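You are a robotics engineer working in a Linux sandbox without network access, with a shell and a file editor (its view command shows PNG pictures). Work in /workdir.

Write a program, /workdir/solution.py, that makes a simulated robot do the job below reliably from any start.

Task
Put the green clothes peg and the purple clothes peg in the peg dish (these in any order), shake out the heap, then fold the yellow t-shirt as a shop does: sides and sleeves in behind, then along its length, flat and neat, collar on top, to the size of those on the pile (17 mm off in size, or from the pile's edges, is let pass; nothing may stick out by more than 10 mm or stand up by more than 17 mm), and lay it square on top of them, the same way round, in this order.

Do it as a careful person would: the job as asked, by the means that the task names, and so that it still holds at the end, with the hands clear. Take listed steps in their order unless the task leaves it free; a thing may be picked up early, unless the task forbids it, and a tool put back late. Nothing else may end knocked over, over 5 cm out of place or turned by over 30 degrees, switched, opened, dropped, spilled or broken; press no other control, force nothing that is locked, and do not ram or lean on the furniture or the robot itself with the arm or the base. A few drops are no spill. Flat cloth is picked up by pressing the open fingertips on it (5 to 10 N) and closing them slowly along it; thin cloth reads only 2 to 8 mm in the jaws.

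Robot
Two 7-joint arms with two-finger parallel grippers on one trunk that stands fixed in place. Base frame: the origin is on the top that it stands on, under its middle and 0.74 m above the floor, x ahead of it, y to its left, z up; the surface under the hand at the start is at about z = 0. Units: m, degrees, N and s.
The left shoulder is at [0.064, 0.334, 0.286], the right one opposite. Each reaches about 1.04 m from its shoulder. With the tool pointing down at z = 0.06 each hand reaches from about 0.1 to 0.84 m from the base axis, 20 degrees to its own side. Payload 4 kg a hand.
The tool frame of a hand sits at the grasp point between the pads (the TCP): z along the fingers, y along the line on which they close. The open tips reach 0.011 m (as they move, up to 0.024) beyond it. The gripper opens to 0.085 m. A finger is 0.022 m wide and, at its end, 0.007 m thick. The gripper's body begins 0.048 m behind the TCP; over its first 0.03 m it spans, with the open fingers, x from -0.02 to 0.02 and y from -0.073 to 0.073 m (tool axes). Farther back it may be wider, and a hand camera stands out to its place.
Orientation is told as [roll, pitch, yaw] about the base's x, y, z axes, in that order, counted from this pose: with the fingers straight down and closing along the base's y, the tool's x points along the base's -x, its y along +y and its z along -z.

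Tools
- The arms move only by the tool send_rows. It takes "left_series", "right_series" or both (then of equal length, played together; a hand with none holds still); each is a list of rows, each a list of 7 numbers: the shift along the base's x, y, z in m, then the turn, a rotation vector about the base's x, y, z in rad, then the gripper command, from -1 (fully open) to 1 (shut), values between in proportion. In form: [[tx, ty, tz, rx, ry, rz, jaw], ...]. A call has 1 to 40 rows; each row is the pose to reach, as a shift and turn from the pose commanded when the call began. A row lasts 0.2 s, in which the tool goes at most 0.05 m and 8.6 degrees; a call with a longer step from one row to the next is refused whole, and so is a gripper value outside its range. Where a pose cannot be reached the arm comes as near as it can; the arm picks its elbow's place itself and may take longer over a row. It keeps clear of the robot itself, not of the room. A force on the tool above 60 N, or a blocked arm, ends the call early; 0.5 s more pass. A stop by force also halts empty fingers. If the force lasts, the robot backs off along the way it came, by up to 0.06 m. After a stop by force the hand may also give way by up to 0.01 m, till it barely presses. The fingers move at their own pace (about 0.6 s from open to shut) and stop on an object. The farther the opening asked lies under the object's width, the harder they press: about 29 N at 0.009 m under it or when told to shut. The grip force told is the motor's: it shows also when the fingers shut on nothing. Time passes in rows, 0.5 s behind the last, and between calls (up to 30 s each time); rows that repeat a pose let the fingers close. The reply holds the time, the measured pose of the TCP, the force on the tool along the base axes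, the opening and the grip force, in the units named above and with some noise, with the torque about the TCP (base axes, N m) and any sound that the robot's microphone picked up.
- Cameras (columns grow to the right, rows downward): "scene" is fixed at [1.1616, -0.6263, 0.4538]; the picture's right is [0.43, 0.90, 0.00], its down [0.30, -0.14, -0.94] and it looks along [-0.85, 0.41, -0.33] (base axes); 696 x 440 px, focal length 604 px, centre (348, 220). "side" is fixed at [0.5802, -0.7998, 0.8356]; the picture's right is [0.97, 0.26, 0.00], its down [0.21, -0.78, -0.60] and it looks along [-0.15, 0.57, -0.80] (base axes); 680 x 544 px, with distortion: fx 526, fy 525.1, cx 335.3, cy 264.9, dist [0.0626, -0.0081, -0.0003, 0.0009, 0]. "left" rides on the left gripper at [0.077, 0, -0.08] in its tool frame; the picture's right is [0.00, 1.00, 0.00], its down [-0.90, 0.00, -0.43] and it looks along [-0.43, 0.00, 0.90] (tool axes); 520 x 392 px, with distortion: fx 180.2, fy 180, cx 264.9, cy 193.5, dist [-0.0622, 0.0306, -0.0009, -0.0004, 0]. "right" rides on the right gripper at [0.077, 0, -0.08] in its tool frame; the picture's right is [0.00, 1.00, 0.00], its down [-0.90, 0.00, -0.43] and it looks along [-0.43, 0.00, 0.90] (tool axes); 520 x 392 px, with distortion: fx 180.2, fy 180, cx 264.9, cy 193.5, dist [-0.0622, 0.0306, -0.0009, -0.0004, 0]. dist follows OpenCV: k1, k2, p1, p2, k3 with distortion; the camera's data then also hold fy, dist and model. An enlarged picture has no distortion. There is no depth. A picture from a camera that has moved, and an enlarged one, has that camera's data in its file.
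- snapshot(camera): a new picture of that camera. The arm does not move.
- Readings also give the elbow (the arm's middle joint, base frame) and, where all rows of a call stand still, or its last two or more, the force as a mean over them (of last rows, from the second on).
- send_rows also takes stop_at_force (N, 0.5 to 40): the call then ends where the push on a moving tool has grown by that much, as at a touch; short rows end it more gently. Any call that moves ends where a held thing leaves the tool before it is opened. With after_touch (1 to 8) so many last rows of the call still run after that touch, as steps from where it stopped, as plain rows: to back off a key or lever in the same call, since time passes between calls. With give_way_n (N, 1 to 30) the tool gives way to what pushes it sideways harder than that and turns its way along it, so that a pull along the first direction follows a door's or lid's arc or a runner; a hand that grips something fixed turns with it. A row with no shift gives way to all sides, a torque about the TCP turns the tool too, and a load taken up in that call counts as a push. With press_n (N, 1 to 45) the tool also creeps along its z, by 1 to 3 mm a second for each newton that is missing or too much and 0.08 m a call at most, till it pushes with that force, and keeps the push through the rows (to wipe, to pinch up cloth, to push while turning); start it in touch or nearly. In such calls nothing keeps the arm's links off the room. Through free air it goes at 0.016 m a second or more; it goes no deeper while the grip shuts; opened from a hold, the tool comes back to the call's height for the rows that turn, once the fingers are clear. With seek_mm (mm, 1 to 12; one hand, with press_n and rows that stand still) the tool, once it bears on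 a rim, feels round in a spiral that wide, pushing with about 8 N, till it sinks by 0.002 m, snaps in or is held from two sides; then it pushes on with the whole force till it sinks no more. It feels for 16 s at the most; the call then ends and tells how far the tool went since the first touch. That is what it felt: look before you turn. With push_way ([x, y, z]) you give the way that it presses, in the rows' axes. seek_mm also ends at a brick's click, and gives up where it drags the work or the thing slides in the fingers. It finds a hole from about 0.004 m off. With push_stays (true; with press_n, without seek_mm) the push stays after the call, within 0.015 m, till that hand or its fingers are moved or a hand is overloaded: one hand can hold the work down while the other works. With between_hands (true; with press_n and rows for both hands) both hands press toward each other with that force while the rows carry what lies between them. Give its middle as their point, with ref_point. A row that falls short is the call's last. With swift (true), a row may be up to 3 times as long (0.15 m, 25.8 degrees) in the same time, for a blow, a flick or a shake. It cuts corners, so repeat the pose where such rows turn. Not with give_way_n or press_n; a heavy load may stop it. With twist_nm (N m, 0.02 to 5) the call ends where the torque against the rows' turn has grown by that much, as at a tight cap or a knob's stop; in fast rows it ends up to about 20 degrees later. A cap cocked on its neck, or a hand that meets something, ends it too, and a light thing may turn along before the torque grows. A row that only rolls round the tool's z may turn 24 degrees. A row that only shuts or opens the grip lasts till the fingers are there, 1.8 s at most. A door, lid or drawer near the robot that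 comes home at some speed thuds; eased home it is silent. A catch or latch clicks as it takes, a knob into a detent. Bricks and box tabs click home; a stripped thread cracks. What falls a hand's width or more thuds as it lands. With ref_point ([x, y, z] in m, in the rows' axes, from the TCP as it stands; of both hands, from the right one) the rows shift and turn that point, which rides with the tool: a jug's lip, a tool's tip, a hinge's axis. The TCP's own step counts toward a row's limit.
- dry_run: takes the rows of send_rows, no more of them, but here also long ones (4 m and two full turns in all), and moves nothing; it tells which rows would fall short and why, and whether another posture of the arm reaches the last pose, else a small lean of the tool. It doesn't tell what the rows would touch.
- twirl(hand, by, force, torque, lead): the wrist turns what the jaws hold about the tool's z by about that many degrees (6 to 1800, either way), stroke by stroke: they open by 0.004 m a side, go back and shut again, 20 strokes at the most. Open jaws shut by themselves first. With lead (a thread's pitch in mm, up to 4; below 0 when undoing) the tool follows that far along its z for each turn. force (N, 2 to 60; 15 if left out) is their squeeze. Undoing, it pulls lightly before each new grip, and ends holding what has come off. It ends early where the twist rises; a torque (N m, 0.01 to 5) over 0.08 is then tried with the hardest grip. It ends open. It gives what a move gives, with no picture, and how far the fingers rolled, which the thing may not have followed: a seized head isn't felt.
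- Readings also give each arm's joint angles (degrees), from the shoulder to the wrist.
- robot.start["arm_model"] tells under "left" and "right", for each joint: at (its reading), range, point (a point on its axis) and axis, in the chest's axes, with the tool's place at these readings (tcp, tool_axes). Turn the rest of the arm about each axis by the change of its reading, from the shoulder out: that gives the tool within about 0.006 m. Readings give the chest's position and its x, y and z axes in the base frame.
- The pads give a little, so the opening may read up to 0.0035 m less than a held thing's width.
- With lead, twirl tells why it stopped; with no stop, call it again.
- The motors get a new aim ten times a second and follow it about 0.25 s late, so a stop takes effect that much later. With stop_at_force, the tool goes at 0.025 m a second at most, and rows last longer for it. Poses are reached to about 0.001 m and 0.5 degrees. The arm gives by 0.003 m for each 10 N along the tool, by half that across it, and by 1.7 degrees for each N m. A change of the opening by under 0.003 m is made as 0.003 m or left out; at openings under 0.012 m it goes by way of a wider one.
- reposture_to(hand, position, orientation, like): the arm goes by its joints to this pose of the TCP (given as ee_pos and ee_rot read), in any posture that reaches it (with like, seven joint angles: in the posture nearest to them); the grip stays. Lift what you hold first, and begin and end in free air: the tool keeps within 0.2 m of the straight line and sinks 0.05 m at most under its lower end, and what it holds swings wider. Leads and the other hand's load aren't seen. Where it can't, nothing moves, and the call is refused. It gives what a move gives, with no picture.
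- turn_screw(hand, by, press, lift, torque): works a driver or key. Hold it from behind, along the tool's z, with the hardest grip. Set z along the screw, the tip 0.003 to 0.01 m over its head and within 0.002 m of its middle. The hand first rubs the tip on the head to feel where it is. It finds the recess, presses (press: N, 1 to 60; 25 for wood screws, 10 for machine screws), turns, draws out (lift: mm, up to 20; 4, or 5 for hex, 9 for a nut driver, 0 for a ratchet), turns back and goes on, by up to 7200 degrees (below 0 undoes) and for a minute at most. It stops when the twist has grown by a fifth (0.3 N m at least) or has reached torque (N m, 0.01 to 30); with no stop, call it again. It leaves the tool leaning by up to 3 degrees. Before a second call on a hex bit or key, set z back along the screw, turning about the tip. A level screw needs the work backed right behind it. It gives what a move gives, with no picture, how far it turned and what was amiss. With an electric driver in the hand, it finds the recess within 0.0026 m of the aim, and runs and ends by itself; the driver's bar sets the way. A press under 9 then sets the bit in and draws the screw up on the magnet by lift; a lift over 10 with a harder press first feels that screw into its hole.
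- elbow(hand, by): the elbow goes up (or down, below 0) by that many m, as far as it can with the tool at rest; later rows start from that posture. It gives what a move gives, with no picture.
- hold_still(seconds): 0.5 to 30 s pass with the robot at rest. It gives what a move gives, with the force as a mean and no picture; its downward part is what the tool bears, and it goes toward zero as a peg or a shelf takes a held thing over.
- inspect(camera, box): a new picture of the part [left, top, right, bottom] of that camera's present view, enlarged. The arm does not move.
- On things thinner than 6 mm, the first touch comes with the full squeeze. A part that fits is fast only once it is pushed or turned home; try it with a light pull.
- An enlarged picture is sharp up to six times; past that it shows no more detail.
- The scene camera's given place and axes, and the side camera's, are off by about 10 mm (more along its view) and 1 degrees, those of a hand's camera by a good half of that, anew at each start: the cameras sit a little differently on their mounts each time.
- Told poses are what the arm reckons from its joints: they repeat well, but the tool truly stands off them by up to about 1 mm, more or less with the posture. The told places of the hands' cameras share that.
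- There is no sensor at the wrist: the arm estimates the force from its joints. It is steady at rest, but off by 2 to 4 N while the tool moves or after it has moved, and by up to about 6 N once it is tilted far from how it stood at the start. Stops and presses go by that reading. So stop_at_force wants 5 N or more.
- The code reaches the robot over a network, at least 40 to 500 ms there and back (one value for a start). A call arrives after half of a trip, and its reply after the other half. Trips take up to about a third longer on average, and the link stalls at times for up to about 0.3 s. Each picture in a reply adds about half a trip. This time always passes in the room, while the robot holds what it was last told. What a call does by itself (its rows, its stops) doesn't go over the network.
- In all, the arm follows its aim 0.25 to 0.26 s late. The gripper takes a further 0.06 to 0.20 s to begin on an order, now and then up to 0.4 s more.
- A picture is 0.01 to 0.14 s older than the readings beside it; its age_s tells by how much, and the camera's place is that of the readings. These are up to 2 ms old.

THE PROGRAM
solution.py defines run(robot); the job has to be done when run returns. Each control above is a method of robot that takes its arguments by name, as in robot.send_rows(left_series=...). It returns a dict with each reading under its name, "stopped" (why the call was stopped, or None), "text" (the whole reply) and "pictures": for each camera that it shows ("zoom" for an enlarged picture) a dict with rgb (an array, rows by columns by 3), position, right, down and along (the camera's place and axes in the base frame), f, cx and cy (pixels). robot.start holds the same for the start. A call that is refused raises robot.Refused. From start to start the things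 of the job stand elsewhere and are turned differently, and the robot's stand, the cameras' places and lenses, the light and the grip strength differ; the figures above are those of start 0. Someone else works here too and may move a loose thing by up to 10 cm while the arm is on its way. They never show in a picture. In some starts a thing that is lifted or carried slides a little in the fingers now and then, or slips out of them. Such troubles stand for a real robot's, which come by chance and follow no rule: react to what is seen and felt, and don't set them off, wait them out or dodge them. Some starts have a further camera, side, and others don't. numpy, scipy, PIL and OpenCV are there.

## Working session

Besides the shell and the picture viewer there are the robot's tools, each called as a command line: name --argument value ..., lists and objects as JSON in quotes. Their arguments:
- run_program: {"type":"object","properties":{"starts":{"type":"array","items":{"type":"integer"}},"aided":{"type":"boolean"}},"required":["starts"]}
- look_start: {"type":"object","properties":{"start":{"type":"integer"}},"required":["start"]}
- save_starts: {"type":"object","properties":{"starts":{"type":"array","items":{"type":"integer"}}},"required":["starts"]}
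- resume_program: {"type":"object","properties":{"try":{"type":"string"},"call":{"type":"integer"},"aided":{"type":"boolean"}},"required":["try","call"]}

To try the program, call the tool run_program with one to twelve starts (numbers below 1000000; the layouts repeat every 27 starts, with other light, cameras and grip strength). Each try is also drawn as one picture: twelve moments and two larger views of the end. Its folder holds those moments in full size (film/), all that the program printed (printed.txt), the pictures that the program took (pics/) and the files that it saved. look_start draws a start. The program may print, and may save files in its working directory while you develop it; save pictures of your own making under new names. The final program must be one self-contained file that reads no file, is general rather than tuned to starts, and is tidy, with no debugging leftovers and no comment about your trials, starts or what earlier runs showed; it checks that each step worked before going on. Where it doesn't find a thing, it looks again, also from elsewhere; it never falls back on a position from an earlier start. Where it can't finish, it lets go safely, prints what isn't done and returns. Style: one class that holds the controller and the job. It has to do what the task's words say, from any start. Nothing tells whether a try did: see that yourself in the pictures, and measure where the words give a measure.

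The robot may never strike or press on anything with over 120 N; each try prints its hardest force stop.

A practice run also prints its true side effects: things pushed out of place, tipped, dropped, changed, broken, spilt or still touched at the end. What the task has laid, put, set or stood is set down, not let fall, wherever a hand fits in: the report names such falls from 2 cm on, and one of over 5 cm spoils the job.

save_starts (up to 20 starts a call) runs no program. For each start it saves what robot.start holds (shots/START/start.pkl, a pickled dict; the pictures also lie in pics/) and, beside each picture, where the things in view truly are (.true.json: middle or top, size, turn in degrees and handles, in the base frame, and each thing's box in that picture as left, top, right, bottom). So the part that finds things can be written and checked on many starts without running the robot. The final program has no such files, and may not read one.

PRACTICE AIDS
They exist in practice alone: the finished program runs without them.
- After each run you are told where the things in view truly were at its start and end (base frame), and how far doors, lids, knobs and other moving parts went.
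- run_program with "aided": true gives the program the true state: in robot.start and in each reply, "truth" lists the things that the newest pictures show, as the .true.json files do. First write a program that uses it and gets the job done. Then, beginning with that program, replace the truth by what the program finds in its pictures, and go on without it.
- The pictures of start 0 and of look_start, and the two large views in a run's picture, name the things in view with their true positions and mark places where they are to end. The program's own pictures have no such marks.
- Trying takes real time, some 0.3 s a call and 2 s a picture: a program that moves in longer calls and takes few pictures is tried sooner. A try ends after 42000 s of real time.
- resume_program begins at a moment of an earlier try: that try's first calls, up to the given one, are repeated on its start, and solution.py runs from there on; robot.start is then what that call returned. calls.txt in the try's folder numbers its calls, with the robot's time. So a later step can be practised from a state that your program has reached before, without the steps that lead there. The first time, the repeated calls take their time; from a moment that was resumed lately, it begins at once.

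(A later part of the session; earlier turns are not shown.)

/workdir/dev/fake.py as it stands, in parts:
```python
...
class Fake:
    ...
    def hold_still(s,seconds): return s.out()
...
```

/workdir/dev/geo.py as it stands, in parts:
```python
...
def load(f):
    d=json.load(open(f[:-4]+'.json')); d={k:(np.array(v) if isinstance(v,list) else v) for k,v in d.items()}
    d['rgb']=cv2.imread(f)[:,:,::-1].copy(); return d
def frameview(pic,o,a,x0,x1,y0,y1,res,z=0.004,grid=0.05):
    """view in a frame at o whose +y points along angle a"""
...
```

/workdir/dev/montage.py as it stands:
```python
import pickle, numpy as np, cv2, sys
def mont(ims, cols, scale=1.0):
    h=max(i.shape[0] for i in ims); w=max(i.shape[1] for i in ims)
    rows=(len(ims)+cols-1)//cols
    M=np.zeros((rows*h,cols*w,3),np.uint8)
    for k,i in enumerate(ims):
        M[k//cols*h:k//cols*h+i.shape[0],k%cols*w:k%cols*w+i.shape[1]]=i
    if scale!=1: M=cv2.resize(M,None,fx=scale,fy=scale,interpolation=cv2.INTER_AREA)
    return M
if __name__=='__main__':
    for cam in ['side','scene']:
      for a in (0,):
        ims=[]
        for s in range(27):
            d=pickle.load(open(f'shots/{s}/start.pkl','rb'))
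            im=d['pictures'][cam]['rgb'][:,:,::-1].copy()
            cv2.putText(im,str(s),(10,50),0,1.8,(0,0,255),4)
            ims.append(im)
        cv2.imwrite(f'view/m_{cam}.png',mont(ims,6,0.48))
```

```bash
cd /workdir; cat dev/e2.py; cat dev/fake.py; cat dev/geo.py; cat dev/cat.py
```

```text
def pinch(b,pts,dirs,gap,prefer,ramp=False,leans=None,tip=0.001):
    yaw={h:b.yaw_for(h,pts[h],dirs[h],prefer[h]) for h in pts}
    ln={h:auto_lean(h,[*pts[h],0.03],np.array(leans[h]) if leans else np.zeros(2)) for h in pts}
    def at(h,g,up):
        q=np.array([0,0,0,*ln[h],yaw[h]]); M=rot(q).as_matrix(); z=tool_z(ln[h])
        low=abs(M[2,0])*0.011+abs(M[2,1])*(g/2+0.004)
        return np.array([*pts[h],tip+low+up])-z*ext(g)
    b.move([{h:dict(p=at(h,gap,0.14),yaw=yaw[h],gap=gap,lean=ln[h]) for h in pts}],'over',chunk=40)
    b.move([{h:dict(p=at(h,gap,0.02)) for h in pts},dict({h:dict(p=at(h,gap,0)) for h in pts},n=2)],'down')
    if ramp: b.move([{h:dict(gap=g,p=at(h,g,dz)) for h in pts} for g,dz in((gap*.75,-.001),(gap*.5,.001),(gap*.25,-.001),(0,.001),(0,0))],'pinch')
    else: b.move([{h:dict(gap=0,p=at(h,0,0)) for h in pts}],'pinch')
def pair(m,u,half,z,**k):
    return dict(left=dict(p=[*(m+u*half),z],**k),right=dict(p=[*(m-u*half),z],**k))
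def look(b,p):
    b.move([dict(left=dict(gap=0.03),right=dict(gap=0.03))],'open')
    b.move([dict(left=dict(d=[0,0,0.09]),right=dict(d=[0,0,0.09])),
            dict(left=dict(p=[*p,0.38],yaw=250,gap=0.085,lean=[0,0]),right=dict(p=[0.33,-0.33,0.25],lean=[0,0]))],'clear',chunk=40)
    b.snap('side'); b.tell(); b.zoom('left',[110,10,420,240])
def run(robot):
    V=(int(os.getcwd().split('start')[-1])//27)%6
    b=Base(robot); y=b.truth(); oc=np.array(y['own_corners'])[:,:2]; b.home()
    C,D=oc[2],oc[3]; u=unit(C-D)
    along=V in(1,3,5); inset=[.012,.005,.012,.005,.012,.008][V]; gap=[.04,.03,.04,.03,.06,.03][V]
    pts={'left':C-u*inset,'right':D+u*inset}
    dirs={h:ang(u)+(0 if along else 90) for h in HANDS}
    pinch(b,pts,dirs,gap,{'left':ang(u)+180 if not along else ang(u)+90,'right':ang(u)+ (0 if not along else 90)},ramp=V in(2,3),leans={'left':-u*15,'right':u*15} if V==5 else None)
    both=lambda d,n=1:dict(left=dict(d=d),right=dict(d=d),n=n)
    mid=(pts['left']+pts['right'])/2; A=12; a=dirv(A); n=dirv(A+90); rotn=A+90-ang(u)
    g=pair(np.array([0.5,0.16]),n,0.19,0.46,lean=a*20)
    for h in HANDS: g[h]['yaw']=b.q[h][5]+rotn
    b.move([pair(mid,u,0.13,0.14),g],'lift')
    b.move([dict(left=dict(d=n*0.06),right=dict(d=-n*0.06))],'stretch',stop_at_force=5)
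    tips={h:b.q[h][:3]+tool_z(b.q[h][3:5])*0.024 for h in HANDS}; span=np.linalg.norm(tips['left']-tips['right']); print('span',span)
    b.snap('side'); b.tell()
    sh=[*(-a*0.09),0] if V<3 else [0,0,-0.09]; sh=np.array(sh)
    b.move([dict(left=dict(d=-n*0.008),right=dict(d=n*0.008))]+[both(sh),both(sh*0),both(-sh),both(sh*0)]*2+[both(sh*0,2)],'shake',swift=True)
    b.snap('side'); b.snap('scene'); b.tell()
    half=span/2-0.012
    b.move([pair(np.array([0.56,0.19]),n,half,0.40,lean=a*25),pair(np.array([0.45,0.13]),n,half,0.27,lean=a*20),pair(np.array([0.31,0.04]),n,half,0.06,lean=[0,0])],'lay')
    look(b,[0.45,0.2])
    t=b.truth(); oc=np.array(t['own_corners'])[:,:2]
    H={'left':oc[1],'right':oc[0]}; w=unit(H['left']-H['right']); f=np.array([w[1],-w[0]]); print('hem',np.linalg.norm(H['left']-H['right']))
    if V%3==0: pts={'left':H['left']-w*.013-f*.012,'right':H['right']+w*.013-f*.012}; dirs={h:ang(f) for h in HANDS}; gap=.035
    if V%3==1: pts={'left':H['left']-w*.02-f*.025,'right':H['right']+w*.02-f*.025}; dirs={h:ang(f) for h in HANDS}; gap=.035
    if V%3==2: pts={'left':H['left']-w*.013-f*.013,'right':H['right']+w*.013-f*.013}; dirs={'left':ang(f)-45,'right':ang(f)+45}; gap=.04
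    pinch(b,pts,dirs,gap,{'left':ang(w)+180,'right':ang(w)},ramp=V>=3)
    b.snap('left'); b.snap('right')
    A=40; a=dirv(A); n=dirv(A+90); rotn=A+90-ang(w); half=np.linalg.norm(pts['left']-pts['right'])/2
    g=pair(np.array([0.48,0.19]),n,half,0.49,lean=a*35)
    for h in HANDS: g[h]['yaw']=b.q[h][5]+rotn
    b.move([both([0,0,0.04]),g],'lift')
    b.move([dict(left=dict(d=n*0.025),right=dict(d=-n*0.025))],'stretch',stop_at_force=4)
    tips={h:b.q[h][:3]+tool_z(b.q[h][3:5])*0.024 for h in HANDS}; span=np.linalg.norm(tips['left']-tips['right']); print('span',span); half=span/2-0.004
    b.snap('side'); b.snap('scene'); b.tell()
    e=np.array([0.24,-0.01])
    b.move([pair(e+a*0.44,n,half,0.47,lean=a*40),pair(e+a*0.32,n,half,0.33,lean=a*35),pair(e+a*0.05,n,half,0.06,lean=a*30),pair(e,n,half,0.03,lean=a*30)],'lay')
    look(b,[0.42,0.2]); b.zoom('left',[190,10,340,125]); b.zoom('left',[190,115,340,230])
    print('.'*1400)
"""kinematic stand-in for the robot: checks that a script runs and that its rows are legal"""
import pickle,json,sys,os,runpy,numpy as np
from scipy.spatial.transform import Rotation as Rot
class Fake:
    class Refused(Exception): pass
    def __init__(s,n,truths=None):
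        s.start=pickle.load(open(f'/workdir/shots/{n}/start.pkl','rb')); s.start['truth']=json.load(open(f'/workdir/shots/{n}/pics/000_side.true.json'))['things']
        s.st=dict(s.start); s.t=0
    def out(s): r=dict(s.st); r['time']=round(s.t,1); return r
    def send_rows(s,**k):
        for h in('left','right'):
            rows=k.get(h+'_series')
            if rows is None: continue
            assert 1<=len(rows)<=40
            R=np.array([[0]*7]+rows,float); m=3 if k.get('swift') else 1
            assert np.linalg.norm(np.diff(R[:,:3],axis=0),axis=1).max()<=0.05*m
            Q=Rot.from_rotvec(R[:,3:6]); assert np.degrees((Q[1:]*Q[:-1].inv()).magnitude()).max()<=8.6*m
            s.st[h+'_ee_pos']=np.round(s.st[h+'_ee_pos']+R[-1,:3],4).tolist()
            s.st[h+'_ee_rot']=(Q[-1]*Rot.from_euler('xyz',s.st[h+'_ee_rot'],degrees=True)).as_euler('xyz',degrees=True).tolist(); n=len(rows)
        s.t+=n*0.2+0.6; return s.out()
    def reposture_to(s,hand,position,orientation,like=None):
        s.st[hand+'_ee_pos']=position; s.st[hand+'_ee_rot']=orientation; s.st[hand+'_joint angles']=like; return s.out()
    def snapshot(s,camera): return s.out()
    def inspect(s,camera,box): r=s.out(); r['pictures']={'zoom':r['pictures'][camera]}; return r
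    def hold_still(s,seconds): return s.out()
if __name__=='__main__':
    for a in sys.argv[2:]:
        d=f'/tmp/x_start{a}'; os.makedirs(d,exist_ok=True); os.chdir(d)
        runpy.run_path('/workdir/solution.py')['run'](Fake(int(sys.argv[1])))
import numpy as np, cv2
def project(pic,P):
    P=np.asarray(P,float); d=P-np.asarray(pic['position'])
    z=d@np.asarray(pic['along']); zz=np.where(z>1e-3,z,1e-3)
    x=d@np.asarray(pic['right'])/zz; y=d@np.asarray(pic['down'])/zz
    r2=x*x+y*y
    ok=(z>1e-3)&(r2<4)
    if pic.get('dist') is not None:
        k1,k2,p1,p2,k3=pic['dist']
        k=1+k1*r2+k2*r2**2+k3*r2**3
        x,y=x*k+2*p1*x*y+p2*(r2+2*x*x), y*k+p1*(r2+2*y*y)+2*p2*x*y
    u=pic['f']*x+pic['cx']; v=pic.get('fy',pic['f'])*y+pic['cy']
    return np.where(ok,u,-1e4),np.where(ok,v,-1e4)
def topview(pic,x0,x1,y0,y1,res,z=0):
    xs=np.arange(x1,x0,-res); ys=np.arange(y1,y0,-res)
    X,Y=np.meshgrid(xs,ys,indexing='ij')
    u,v=project(pic,np.stack([X,Y,np.full_like(X,z)],-1))
    return cv2.remap(pic['rgb'],u.astype('f4'),v.astype('f4'),cv2.INTER_LINEAR)
import json
def load(f):
    d=json.load(open(f[:-4]+'.json')); d={k:(np.array(v) if isinstance(v,list) else v) for k,v in d.items()}
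    d['rgb']=cv2.imread(f)[:,:,::-1].copy(); return d
def frameview(pic,o,a,x0,x1,y0,y1,res,z=0.004,grid=0.05):
    """view in a frame at o whose +y points along angle a"""
    f=np.array([np.cos(np.radians(a)),np.sin(np.radians(a))]); r=np.array([f[1],-f[0]])
    X,Y=np.meshgrid(np.arange(x0,x1,res),np.arange(y1,y0,-res))
    P=np.array(o)+X[...,None]*r+Y[...,None]*f
    u,v=project(pic,np.concatenate([P,np.full(X.shape+(1,),z)],-1))
    im=cv2.remap(pic['rgb'],u.astype('f4'),v.astype('f4'),cv2.INTER_CUBIC)[:,:,::-1].copy()
    if grid:
      for x in np.arange(np.ceil(x0/grid)*grid,x1,grid):
        for y in np.arange(np.ceil(y0/grid)*grid,y1,grid): cv2.circle(im,(int(round((x-x0)/res)),int(round((y1-y)/res))),2,(255,0,0) if abs(x)>1e-6 and abs(y)>1e-6 else (0,0,255),-1)
    return im
import sys,cv2; sys.path.insert(0,'/workdir/dev')
from montage import mont
cols=int(sys.argv[1]); sc=float(sys.argv[2])
ims=[]
for f in sys.argv[3:]:
    im=cv2.imread(f); cv2.putText(im,f.split('/')[-1][:-4],(5,20),0,0.6,(0,0,255),2); ims.append(im)
cv2.imwrite('/workdir/view/cat.png',mont(ims,cols,sc))
```

View /workdir/runs/006_start91/film.png

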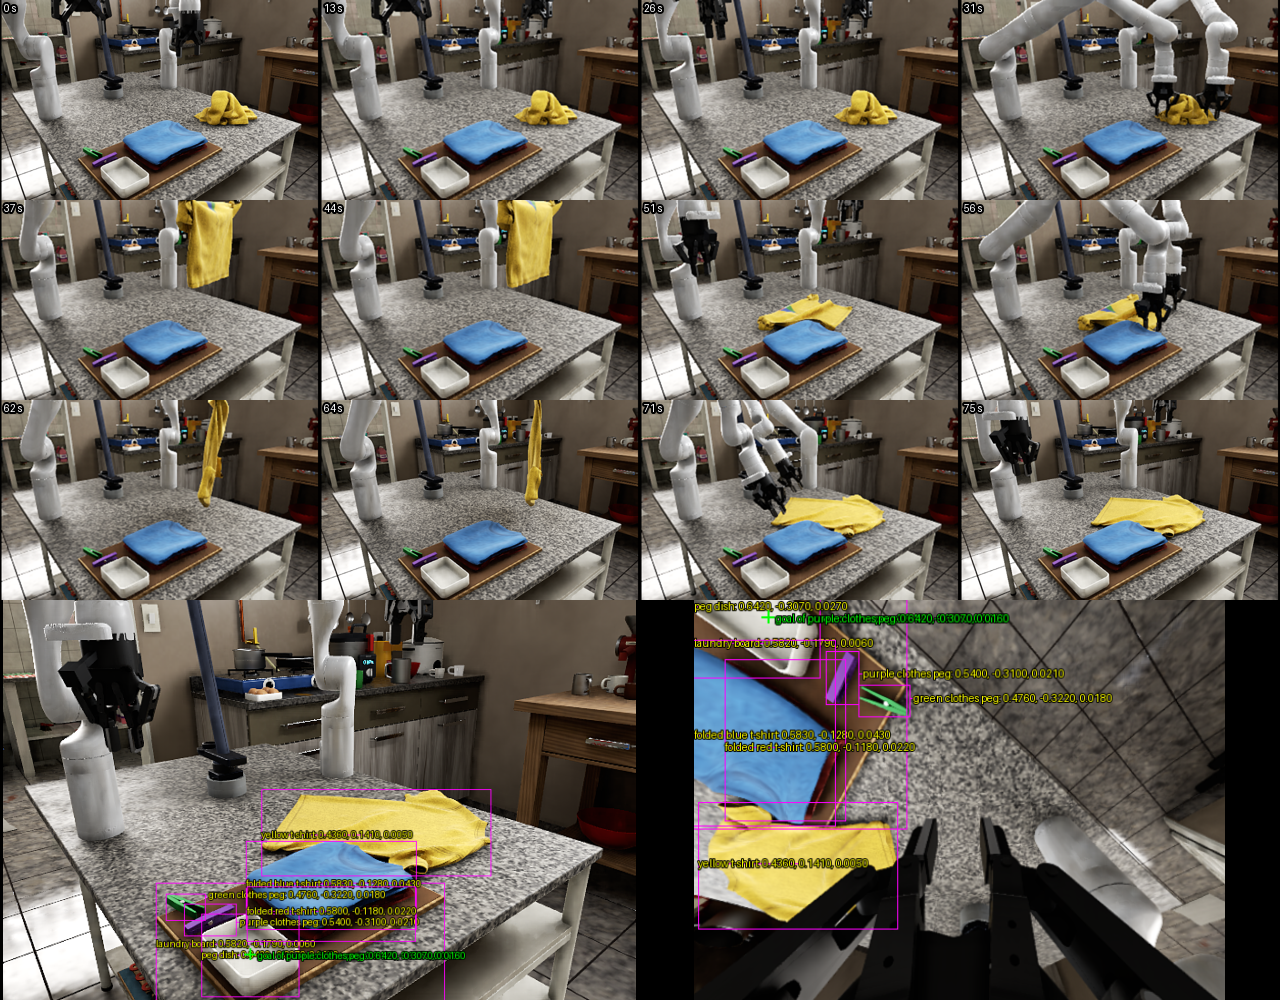

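View /workdir/view/tops.png

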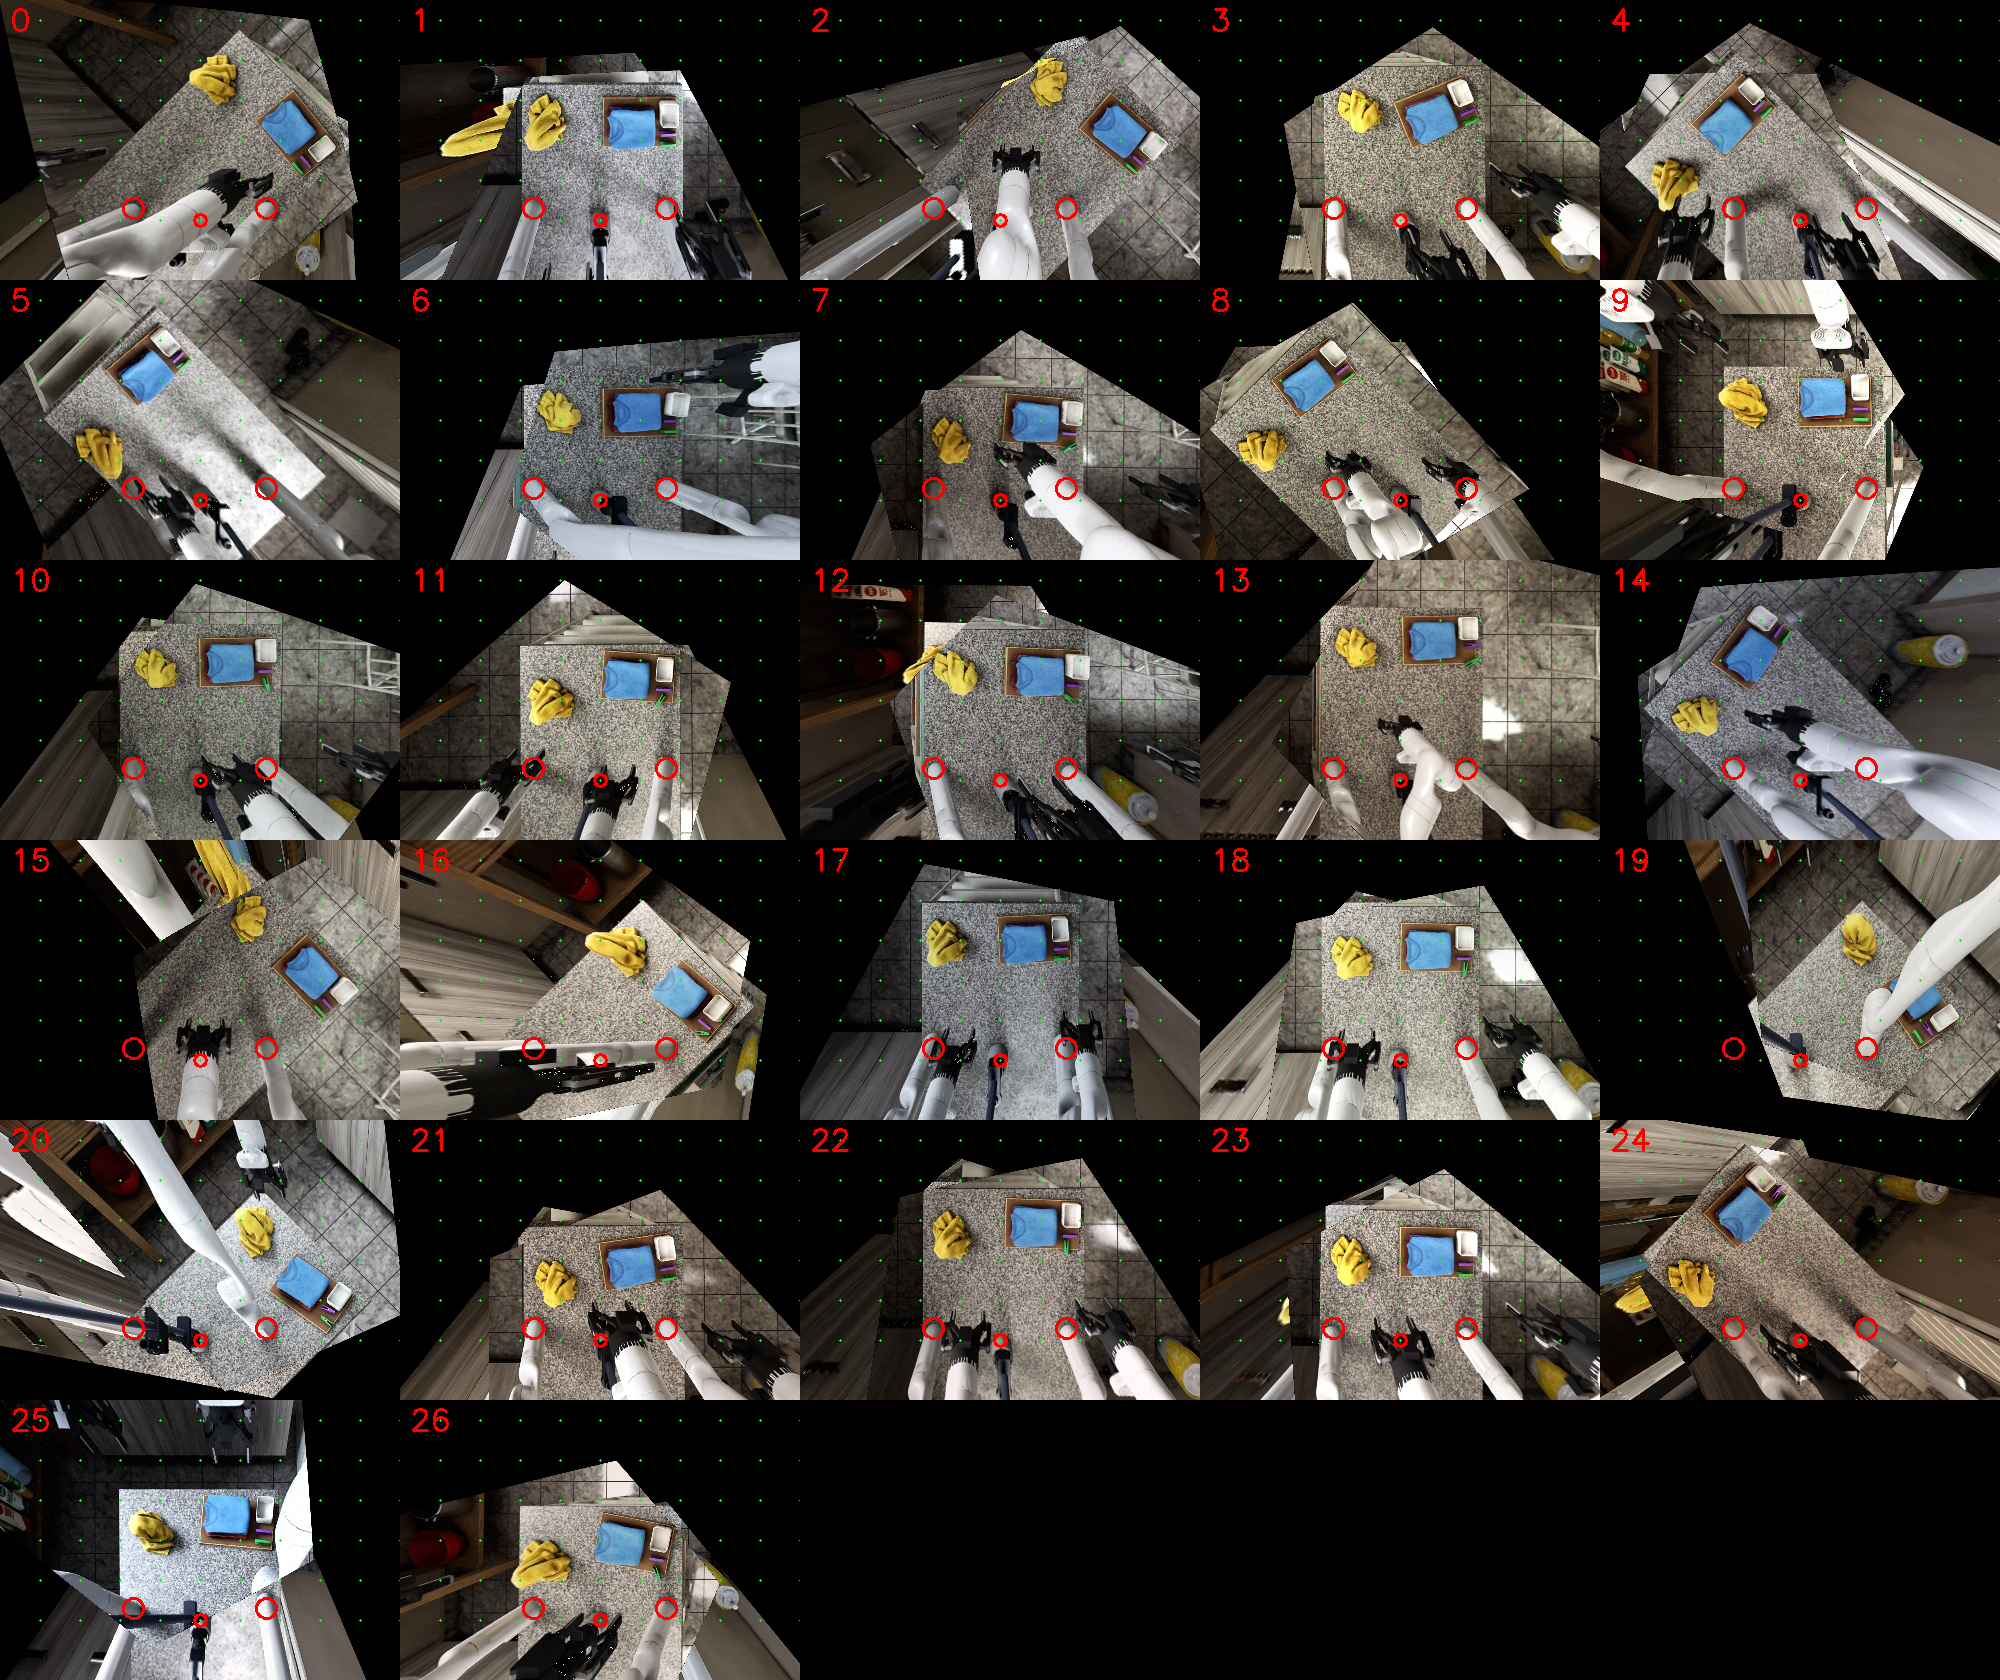

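```bash
cd /workdir; cat runs/006_start91/calls.txt; cut -c1-220 runs/006_start91/printed.txt; ls runs/006_start91/pics runs/006_start91/film; cat shots/10/pics/000_side.true.json | python3 -c "
import json,sys
d=json.load(sys.stdin)
for k,v in d.items():
    if k!='things': print(k,v)
for t in d['things']: print(t)
"
```

```text
1 12.5 s reposture_to
2 25.5 s reposture_to
3 29.7 s send_rows
4 31.3 s send_rows
5 33.9 s send_rows
6 37.5 s send_rows
7 39.1 s send_rows
8 39.3 s snapshot
9 43.5 s send_rows
10 43.7 s snapshot
11 43.9 s snapshot
12 47.0 s send_rows
13 48.2 s send_rows
14 50.9 s send_rows
15 51.0 s snapshot
16 51.2 s inspect
17 54.8 s send_rows
18 56.4 s send_rows
19 58.0 s send_rows
20 58.1 s snapshot
21 58.3 s snapshot
22 61.8 s send_rows
23 64.2 s send_rows
24 64.3 s snapshot
25 64.5 s snapshot
26 69.4 s send_rows
27 70.6 s send_rows
28 74.0 s send_rows
29 74.2 s snapshot
30 74.3 s inspect
31 74.5 s inspect
32 74.7 s inspect
[80s t=29.7] over l [0.6213, 0.2822, 0.1632] F[2.6, -2.7, 1.8] g0.0299/0.0 r [0.4811, 0.148, 0.1634] F[0.7, 0.1, 0.5] g0.0297/0.1 
[119s t=31.3] down l [0.6217, 0.2818, 0.026] F[-1.4, -1.1, 3.8] g0.0299/0.4 r [0.4822, 0.149, 0.0276] F[0.4, 0.9, 7.4] g0.0299/0.0 
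[296s t=33.9] pinch l [0.622, 0.2819, 0.0269] F[0.5, -2.5, 3.0] g0.0044/10.6 r [0.4825, 0.1488, 0.0282] F[2.3, 0.6, 4.4] g0.0039/9.9 
[546s t=37.5] lift l [0.4607, 0.346, 0.4597] F[1.1, -3.9, -1.0] g0.0039/9.2 r [0.5396, -0.0254, 0.4604] F[-0.1, 1.3, 1.3] g0.0037/10.1 
  off by left 0.048 ['left_joint angles: [-23.8, -1.8, -20.8, 83.6, 2.1, 78.3, -9.2]', 'right_joint angles: [17.0, 25.7, -36.5, 53.0, 26.7, 88.3, -33.5]']
  off by right 0.049 ['left_joint angles: [-23.8, -1.8, -20.8, 83.6, 2.1, 78.3, -9.2]', 'right_joint angles: [17.0, 25.7, -36.5, 53.0, 26.7, 88.3, -33.5]']
[645s t=39.1] stretch l [0.4585, 0.358, 0.4595] F[2.7, -6.3, 0.4] g0.0039/9.8 r [0.5412, -0.0369, 0.4603] F[-0.2, 2.9, 1.5] g0.0037/9.3 stopped in row 1 (right hand): the force on the tool changed by as muc
span 0.4032318684772005
   T {'own_corners': [[0.568, -0.012, 0.183], [0.496, 0.275, 0.168], [0.466, 0.359, 0.44], [0.584, -0.046, 0.374]], 'neck': [0.511, 0.146, 0.335], 'lies_open': 0.17, 'top_z': 0.454}
[800s t=43.5] shake l [0.459, 0.3508, 0.4603] F[1.0, -3.2, -0.5] g0.0039/9.5 r [0.5399, -0.03, 0.4603] F[-0.8, 1.5, 0.8] g0.0037/9.2 
   T {'own_corners': [[0.569, -0.017, 0.182], [0.496, 0.274, 0.161], [0.467, 0.352, 0.441], [0.583, -0.043, 0.375]], 'neck': [0.509, 0.145, 0.327], 'lies_open': 0.17, 'top_z': 0.454}
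[910s t=47.0] lay l [0.2686, 0.2259, 0.0604] F[0.5, -3.5, 0.4] g0.0039/9.4 r [0.3501, -0.1463, 0.0593] F[0.0, 1.4, 0.6] g0.0037/9.1 
[946s t=48.2] open l [0.2694, 0.226, 0.0606] F[-0.1, -2.3, 1.0] g0.0299/0.0 r [0.3495, -0.1466, 0.0603] F[0.2, 1.5, 1.8] g0.0297/0.0 
[964s t=50.9] clear l [0.4482, 0.2006, 0.381] F[-0.1, -0.7, -3.1] g0.0851/0.0 r [0.3301, -0.3314, 0.2503] F[1.6, 2.4, -1.1] g0.0297/0.1 
   T {'own_corners': [[0.572, 0.006, 0.024], [0.458, 0.245, 0.011], [0.234, 0.23, 0.014], [0.391, -0.158, 0.006]], 'neck': [0.379, 0.038, 0.002], 'lies_open': 0.58, 'top_z': 0.052}
hem 0.2647961480082367
[978s t=54.8] over l [0.4517, 0.2287, 0.1642] F[1.3, -3.0, -1.3] g0.0347/0.1 r [0.5565, 0.0116, 0.1645] F[-0.5, 0.1, 1.1] g0.0347/0.1 
  off by right 0.014 ['left_joint angles: [5.4, 39.6, -12.2, 113.8, 15.6, 28.3, -144.2]', 'right_joint angles: [39.5, 55.8, 10.9, 68.7, -11.0, 57.0, -91.7]']
[1007s t=56.4] down l [0.452, 0.2291, 0.0252] F[-1.2, 0.1, 4.2] g0.0347/0.3 r [0.5584, 0.013, 0.0368] F[-2.4, -0.7, 21.1] g0.0361/3.9 
[1082s t=58.0] pinch l [0.4524, 0.2285, 0.0265] F[0.2, -2.3, 2.2] g0.0023/34.7 r [0.5557, 0.0174, 0.0281] F[0.8, 1.3, 2.6] g0.0016/34.9 stopped in row 5 (right hand): the force on the tool passed its limit 
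[1188s t=61.8] lift l [0.4044, 0.2811, 0.4891] F[0.1, -0.5, -0.3] g0.0023/34.7 r [0.5566, 0.0972, 0.4894] F[-0.5, 0.7, 2.3] g0.0016/35.0 
[1243s t=64.2] stretch l [0.387, 0.3, 0.4898] F[1.1, -0.8, -0.4] g0.0023/34.8 r [0.5723, 0.0786, 0.4889] F[-2.0, 3.4, 1.7] g0.0016/34.7 
span 0.2887961480082367
   T {'own_corners': [[0.591, 0.078, 0.482], [0.386, 0.315, 0.477], [0.415, 0.337, 0.127], [0.615, 0.055, 0.132]], 'neck': [0.5, 0.198, 0.062], 'lies_open': 0.12, 'top_z': 0.487}
  off by left 0.073 ['left_joint angles: [-54.2, -48.1, -116.5, 133.7, -24.5, 33.9, -176.4]', "left hand out of reach, approached as far as the arm can: row 15 (row 15: the arm would meet the robot's body; short by 0.015
  off by right 0.056 ['left_joint angles: [-54.2, -48.1, -116.5, 133.7, -24.5, 33.9, -176.4]', "left hand out of reach, approached as far as the arm can: row 15 (row 15: the arm would meet the robot's body; short by 0.01
[1357s t=69.4] lay l [0.1962, 0.1374, 0.0699] F[1.6, -1.3, 0.5] g0.0023/34.7 r [0.3676, -0.0869, 0.0582] F[1.0, 1.8, 1.7] g0.0016/35.0 
[1379s t=70.6] open l [0.1956, 0.1365, 0.0702] F[1.2, -0.8, 1.0] g0.0304/0.1 r [0.3683, -0.0868, 0.0587] F[0.9, 1.5, 2.2] g0.0297/0.1 
[1392s t=74.0] clear l [0.4197, 0.1996, 0.3799] F[0.4, -0.9, -0.2] g0.0849/0.0 r [0.3306, -0.3299, 0.2502] F[1.6, 1.1, -0.3] g0.0297/0.1 
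   T {'own_corners': [[0.368, -0.12, 0.016], [0.171, 0.113, 0.013], [0.372, 0.381, 0.001], [0.606, 0.031, 0.001]], 'neck': [0.593, 0.266, 0.004], 'lies_open': 0.92, 'top_z': 0.024}
............................................................................................................................................................................................................................
runs/006_start91/film:
00_0s.png
01_13s.png
02_26s.png
03_31s.png
04_37s.png
05_44s.png
06_51s.png
07_56s.png
08_62s.png
09_64s.png
10_71s.png
11_75s.png

runs/006_start91/pics:
000_left.json
000_left.png
000_right.json
000_right.png
000_scene.json
000_scene.png
000_side.json
000_side.png
012_side.json
012_side.png
015_side.json
015_side.png
016_scene.json
016_scene.png
021_side.json
021_side.png
022_zoom.json
022_zoom.png
027_left.json
027_left.png
028_right.json
028_right.png
032_side.json
032_side.png
033_scene.json
033_scene.png
038_side.json
038_side.png
039_zoom.json
039_zoom.png
040_zoom.json
040_zoom.png
041_zoom.json
041_zoom.png
time_s 0.0
{'name': 'green clothes peg', 'centre': [0.476, -0.322, 0.018], 'size': [0.012, 0.072, 0.018], 'yaw': 125.0, 'tilt': 90, 'foot_top_z': [0.012, 0.024], 'box': [185, 198, 218, 228]}
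{'name': 'peg dish', 'top': [0.642, -0.307, 0.016], 'size': [0.1, 0.07], 'yaw': -179.0}
{'name': 'purple clothes peg', 'centre': [0.54, -0.31, 0.021], 'size': [0.012, 0.072, 0.018], 'yaw': 1.0, 'tilt': 0, 'foot_top_z': [0.012, 0.03], 'box': [162, 216, 188, 247]}
{'name': 'yellow t-shirt', 'centre': [0.54, 0.216, 0.032], 'corners': [[0.514, 0.106, 0.004], [0.644, 0.289, 0.008], [0.561, 0.322, 0.002], [0.46, 0.124, 0.003]], 'top_z': 0.111, 'own_corners': [[0.563, 0.139, 0.001], [0.539, 0.208, 0.001], [0.625, 0.286, 0.001], [0.478, 0.144, 0.001]], 'lies_open': 0.21, 'neck': [0.544, 0.303, 0.005], 'box': [290, 383, 405, 547]}
{'name': 'folded blue t-shirt', 'centre': [0.583, -0.127, 0.043], 'size': [0.189, 0.229, 0.021], 'yaw': 2.0, 'tilt': 0, 'foot_top_z': [0.033, 0.054], 'box': [125, 240, 275, 375]}
{'name': 'folded red t-shirt', 'centre': [0.58, -0.118, 0.022], 'size': [0.189, 0.229, 0.021], 'yaw': 1.0, 'tilt': 0, 'foot_top_z': [0.01, 0.034], 'box': [180, 307, 279, 380]}
{'name': 'laundry board', 'centre': [0.582, -0.179, 0.006], 'size': [0.24, 0.36, 0.012], 'yaw': 1.0, 'tilt': 0, 'foot_top_z': [0.0, 0.012], 'box': [79, 201, 307, 412]}
{'name': 'peg dish', 'centre': [0.642, -0.307, 0.027], 'size': [0.11, 0.08, 0.03], 'yaw': 1.0, 'tilt': 0, 'foot_top_z': [0.012, 0.042], 'box': [82, 224, 160, 286]}
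```

```bash
cd /workdir; cat runs/004_start0/calls.txt | head -5; cp solution.py dev/sol_e2.py; cat > solution.py <<'E'
import time,os
def run(robot):
    print('begin',time.time()%10000,os.getcwd())
    r=robot.hold_still(seconds=6)
    r=robot.dry_run(left_series=[[0.0,-0.5,-0.2,0,0,0,-1],[-0.3,-0.3,-0.3,0,0,0,-1]],right_series=[[0,0.3,-0.2,0,0,0,-1],[0,0.3,-0.2,0,0,0,-1]])
    print({k:v for k,v in r.items() if k!='pictures'})
    print('end',time.time()%10000)
E
```

```text
1 12.3 s reposture_to
2 15.8 s reposture_to
3 15.8 s snapshot
4 15.9 s snapshot
5 17.3 s send_rows
```

resume_program --try "005_start10" --call 2 --aided true

```text
start 10: the program ran to its end; ended at 32 s after 2 calls; force stops 0; side effects: none; picture: runs/007_start10/film.png
truly, at the start (base frame, m): green clothes peg middle [0.476, -0.322, 0.018], turned 125.0 degrees; peg dish top [0.642, -0.307, 0.016], turned -179.0 degrees; purple clothes peg middle [0.54, -0.31, 0.021], turned 1.0 degrees; yellow t-shirt middle [0.54, 0.216, 0.032], its own corners (two of the hem, then the upper outer ends) [[0.563, 0.139, 0.001], [0.539, 0.208, 0.001], [0.625, 0.286, 0.001], [0.478, 0.144, 0.001]], the middle of its top edge [0.544, 0.303, 0.005], 21% lying open; folded blue t-shirt middle [0.583, -0.127, 0.043], turned 2.0 degrees; folded red t-shirt middle [0.58, -0.118, 0.022], turned 1.0 degrees; laundry board middle [0.582, -0.179, 0.006], turned 1.0 degrees; peg dish middle [0.642, -0.307, 0.027], turned 1.0 degrees
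truly, at the end (base frame, m): green clothes peg middle [0.476, -0.322, 0.018], turned 125.0 degrees; peg dish top [0.642, -0.307, 0.016], turned -179.0 degrees; purple clothes peg middle [0.54, -0.31, 0.021], turned 1.0 degrees; yellow t-shirt middle [0.54, 0.216, 0.032], its own corners (two of the hem, then the upper outer ends) [[0.563, 0.139, 0.001], [0.539, 0.208, 0.001], [0.625, 0.286, 0.001], [0.478, 0.144, 0.001]], the middle of its top edge [0.544, 0.303, 0.005], 21% lying open; folded blue t-shirt middle [0.583, -0.127, 0.043], turned 2.0 degrees; laundry board middle [0.582, -0.179, 0.006], turned 1.0 degrees; peg dish middle [0.642, -0.307, 0.027], turned 1.0 degrees; folded red t-shirt middle [0.58, -0.118, 0.022], turned 1.0 degrees
begin 1184.6737232208252 /workdir/runs/007_start10
{'stopped': None, 'text': "left hand would fall short: row 2 (row 2: the arm would meet the robot's body; short by 0.01 m and 0.0 degrees; no clear posture reaches the last pose from here; it does with the tool turned by [0.0, 15.0, 0.0] degrees about the base axes)", 'left hand would fall short': "row 2 (row 2: the arm would meet the robot's body; short by 0.01 m and 0.0 degrees; no clear posture reaches the last pose from here; it does with the tool turned by [0.0, 15.0, 0.0] degrees about the base axes)", 'truth': [{'name': 'green clothes peg', 'centre': [0.476, -0.322, 0.018], 'size': [0.012, 0.072, 0.018], 'yaw': 125.0, 'tilt': 90, 'foot_top_z': [0.012, 0.024]}, {'name': 'peg dish', 'top': [0.642, -0.307, 0.016], 'size': [0.1, 0.07], 'yaw': -179.0}, {'name': 'purple clothes peg', 'centre': [0.54, -0.31, 0.021], 'size': [0.012, 0.072, 0.018], 'yaw': 1.0, 'tilt': 0, 'foot_top_z': [0.012, 0.03]}, {'name': 'yellow t-shirt', 'centre': [0.54, 0.216, 0.032], 'corners': [[0.514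, 0.106, 0.004], [0.644, 0.289, 0.008], [0.561, 0.322, 0.002], [0.46, 0.124, 0.003]], 'top_z': 0.111, 'own_corners': [[0.563, 0.139, 0.001], [0.539, 0.208, 0.001], [0.625, 0.286, 0.001], [0.478, 0.144, 0.001]], 'lies_open': 0.21, 'neck': [0.544, 0.303, 0.005]}, {'name': 'folded blue t-shirt', 'centre': [0.583, -0.127, 0.043], 'size': [0.189, 0.229, 0.021], 'yaw': 2.0, 'tilt': 0, 'foot_top_z': [0.033, 0.054]}, {'name': 'laundry board', 'centre': [0.582, -0.179, 0.006], 'size': [0.24, 0.36, 0.012], 'yaw': 1.0, 'tilt': 0, 'foot_top_z': [0.0, 0.012]}, {'name': 'peg dish', 'centre': [0.642, -0.307, 0.027], 'size': [0.11, 0.08, 0.03], 'yaw': 1.0, 'tilt': 0, 'foot_top_z': [0.012, 0.042]}, {'name': 'folded red t-shirt', 'centre': [0.58, -0.118, 0.022], 'size': [0.189, 0.229, 0.021], 'yaw': 1.0, 'tilt': 0, 'foot_top_z': [0.01, 0.034]}]}
end 1203.8629248142242
```

resume_program --try "005_start37" --call 2 --aided true

```text
start 37: the program ran to its end; ended at 32 s after 2 calls; force stops 0; side effects: none; picture: runs/008_start37/film.png
truly, at the start (base frame, m): green clothes peg middle [0.476, -0.322, 0.018], turned 125.0 degrees; peg dish top [0.642, -0.307, 0.016], turned -179.0 degrees; purple clothes peg middle [0.54, -0.31, 0.021], turned 1.0 degrees; yellow t-shirt middle [0.54, 0.216, 0.032], its own corners (two of the hem, then the upper outer ends) [[0.563, 0.139, 0.001], [0.539, 0.208, 0.001], [0.625, 0.286, 0.001], [0.478, 0.144, 0.001]], the middle of its top edge [0.544, 0.303, 0.005], 21% lying open; folded blue t-shirt middle [0.583, -0.127, 0.043], turned 2.0 degrees; peg dish middle [0.642, -0.307, 0.027], turned 1.0 degrees; laundry board middle [0.582, -0.179, 0.006], turned 1.0 degrees; folded red t-shirt middle [0.58, -0.118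, 0.022], turned 1.0 degrees
truly, at the end (base frame, m): green clothes peg middle [0.476, -0.322, 0.018], turned 125.0 degrees; peg dish top [0.642, -0.307, 0.016], turned -179.0 degrees; purple clothes peg middle [0.54, -0.31, 0.021], turned 1.0 degrees; yellow t-shirt middle [0.54, 0.216, 0.032], its own corners (two of the hem, then the upper outer ends) [[0.563, 0.139, 0.001], [0.539, 0.208, 0.001], [0.625, 0.286, 0.001], [0.478, 0.144, 0.001]], the middle of its top edge [0.544, 0.303, 0.005], 21% lying open; folded blue t-shirt middle [0.583, -0.127, 0.043], turned 2.0 degrees; laundry board middle [0.582, -0.179, 0.006], turned 1.0 degrees; peg dish middle [0.642, -0.307, 0.027], turned 1.0 degrees; folded red t-shirt middle [0.58, -0.118, 0.022], turned 1.0 degrees
begin 1327.116553068161 /workdir/runs/008_start37
{'stopped': None, 'text': "left hand would fall short: row 2 (row 2: the arm would meet the robot's body; short by 0.01 m and 0.0 degrees; no clear posture reaches the last pose from here; it does with the tool turned by [0.0, 15.0, 0.0] degrees about the base axes)", 'left hand would fall short': "row 2 (row 2: the arm would meet the robot's body; short by 0.01 m and 0.0 degrees; no clear posture reaches the last pose from here; it does with the tool turned by [0.0, 15.0, 0.0] degrees about the base axes)", 'truth': [{'name': 'green clothes peg', 'centre': [0.476, -0.322, 0.018], 'size': [0.012, 0.072, 0.018], 'yaw': 125.0, 'tilt': 90, 'foot_top_z': [0.012, 0.024]}, {'name': 'peg dish', 'top': [0.642, -0.307, 0.016], 'size': [0.1, 0.07], 'yaw': -179.0}, {'name': 'purple clothes peg', 'centre': [0.54, -0.31, 0.021], 'size': [0.012, 0.072, 0.018], 'yaw': 1.0, 'tilt': 0, 'foot_top_z': [0.012, 0.03]}, {'name': 'yellow t-shirt', 'centre': [0.54, 0.216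, 0.032], 'corners': [[0.514, 0.106, 0.004], [0.644, 0.289, 0.008], [0.561, 0.322, 0.002], [0.46, 0.124, 0.003]], 'top_z': 0.111, 'own_corners': [[0.563, 0.139, 0.001], [0.539, 0.208, 0.001], [0.625, 0.286, 0.001], [0.478, 0.144, 0.001]], 'lies_open': 0.21, 'neck': [0.544, 0.303, 0.005]}, {'name': 'folded blue t-shirt', 'centre': [0.583, -0.127, 0.043], 'size': [0.189, 0.229, 0.021], 'yaw': 2.0, 'tilt': 0, 'foot_top_z': [0.033, 0.054]}, {'name': 'laundry board', 'centre': [0.582, -0.179, 0.006], 'size': [0.24, 0.36, 0.012], 'yaw': 1.0, 'tilt': 0, 'foot_top_z': [0.0, 0.012]}, {'name': 'peg dish', 'centre': [0.642, -0.307, 0.027], 'size': [0.11, 0.08, 0.03], 'yaw': 1.0, 'tilt': 0, 'foot_top_z': [0.012, 0.042]}, {'name': 'folded red t-shirt', 'centre': [0.58, -0.118, 0.022], 'size': [0.189, 0.229, 0.021], 'yaw': 1.0, 'tilt': 0, 'foot_top_z': [0.01, 0.034]}]}
end 1343.9587528705597
```

```bash
cd /workdir; python3 - <<'E'
import sys; sys.path.insert(0,'dev')
from geo import *
ims=[]
for f in ('039_zoom','038_side'):
    p=load(f'runs/006_start91/pics/{f}.png')
    ims.append(frameview(p,[0.27,-0.003],40,-0.32,0.32,-0.08,0.52,0.0009))
cv2.imwrite('view/a.png',np.hstack(ims))
E
```

```text
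(no output)
```

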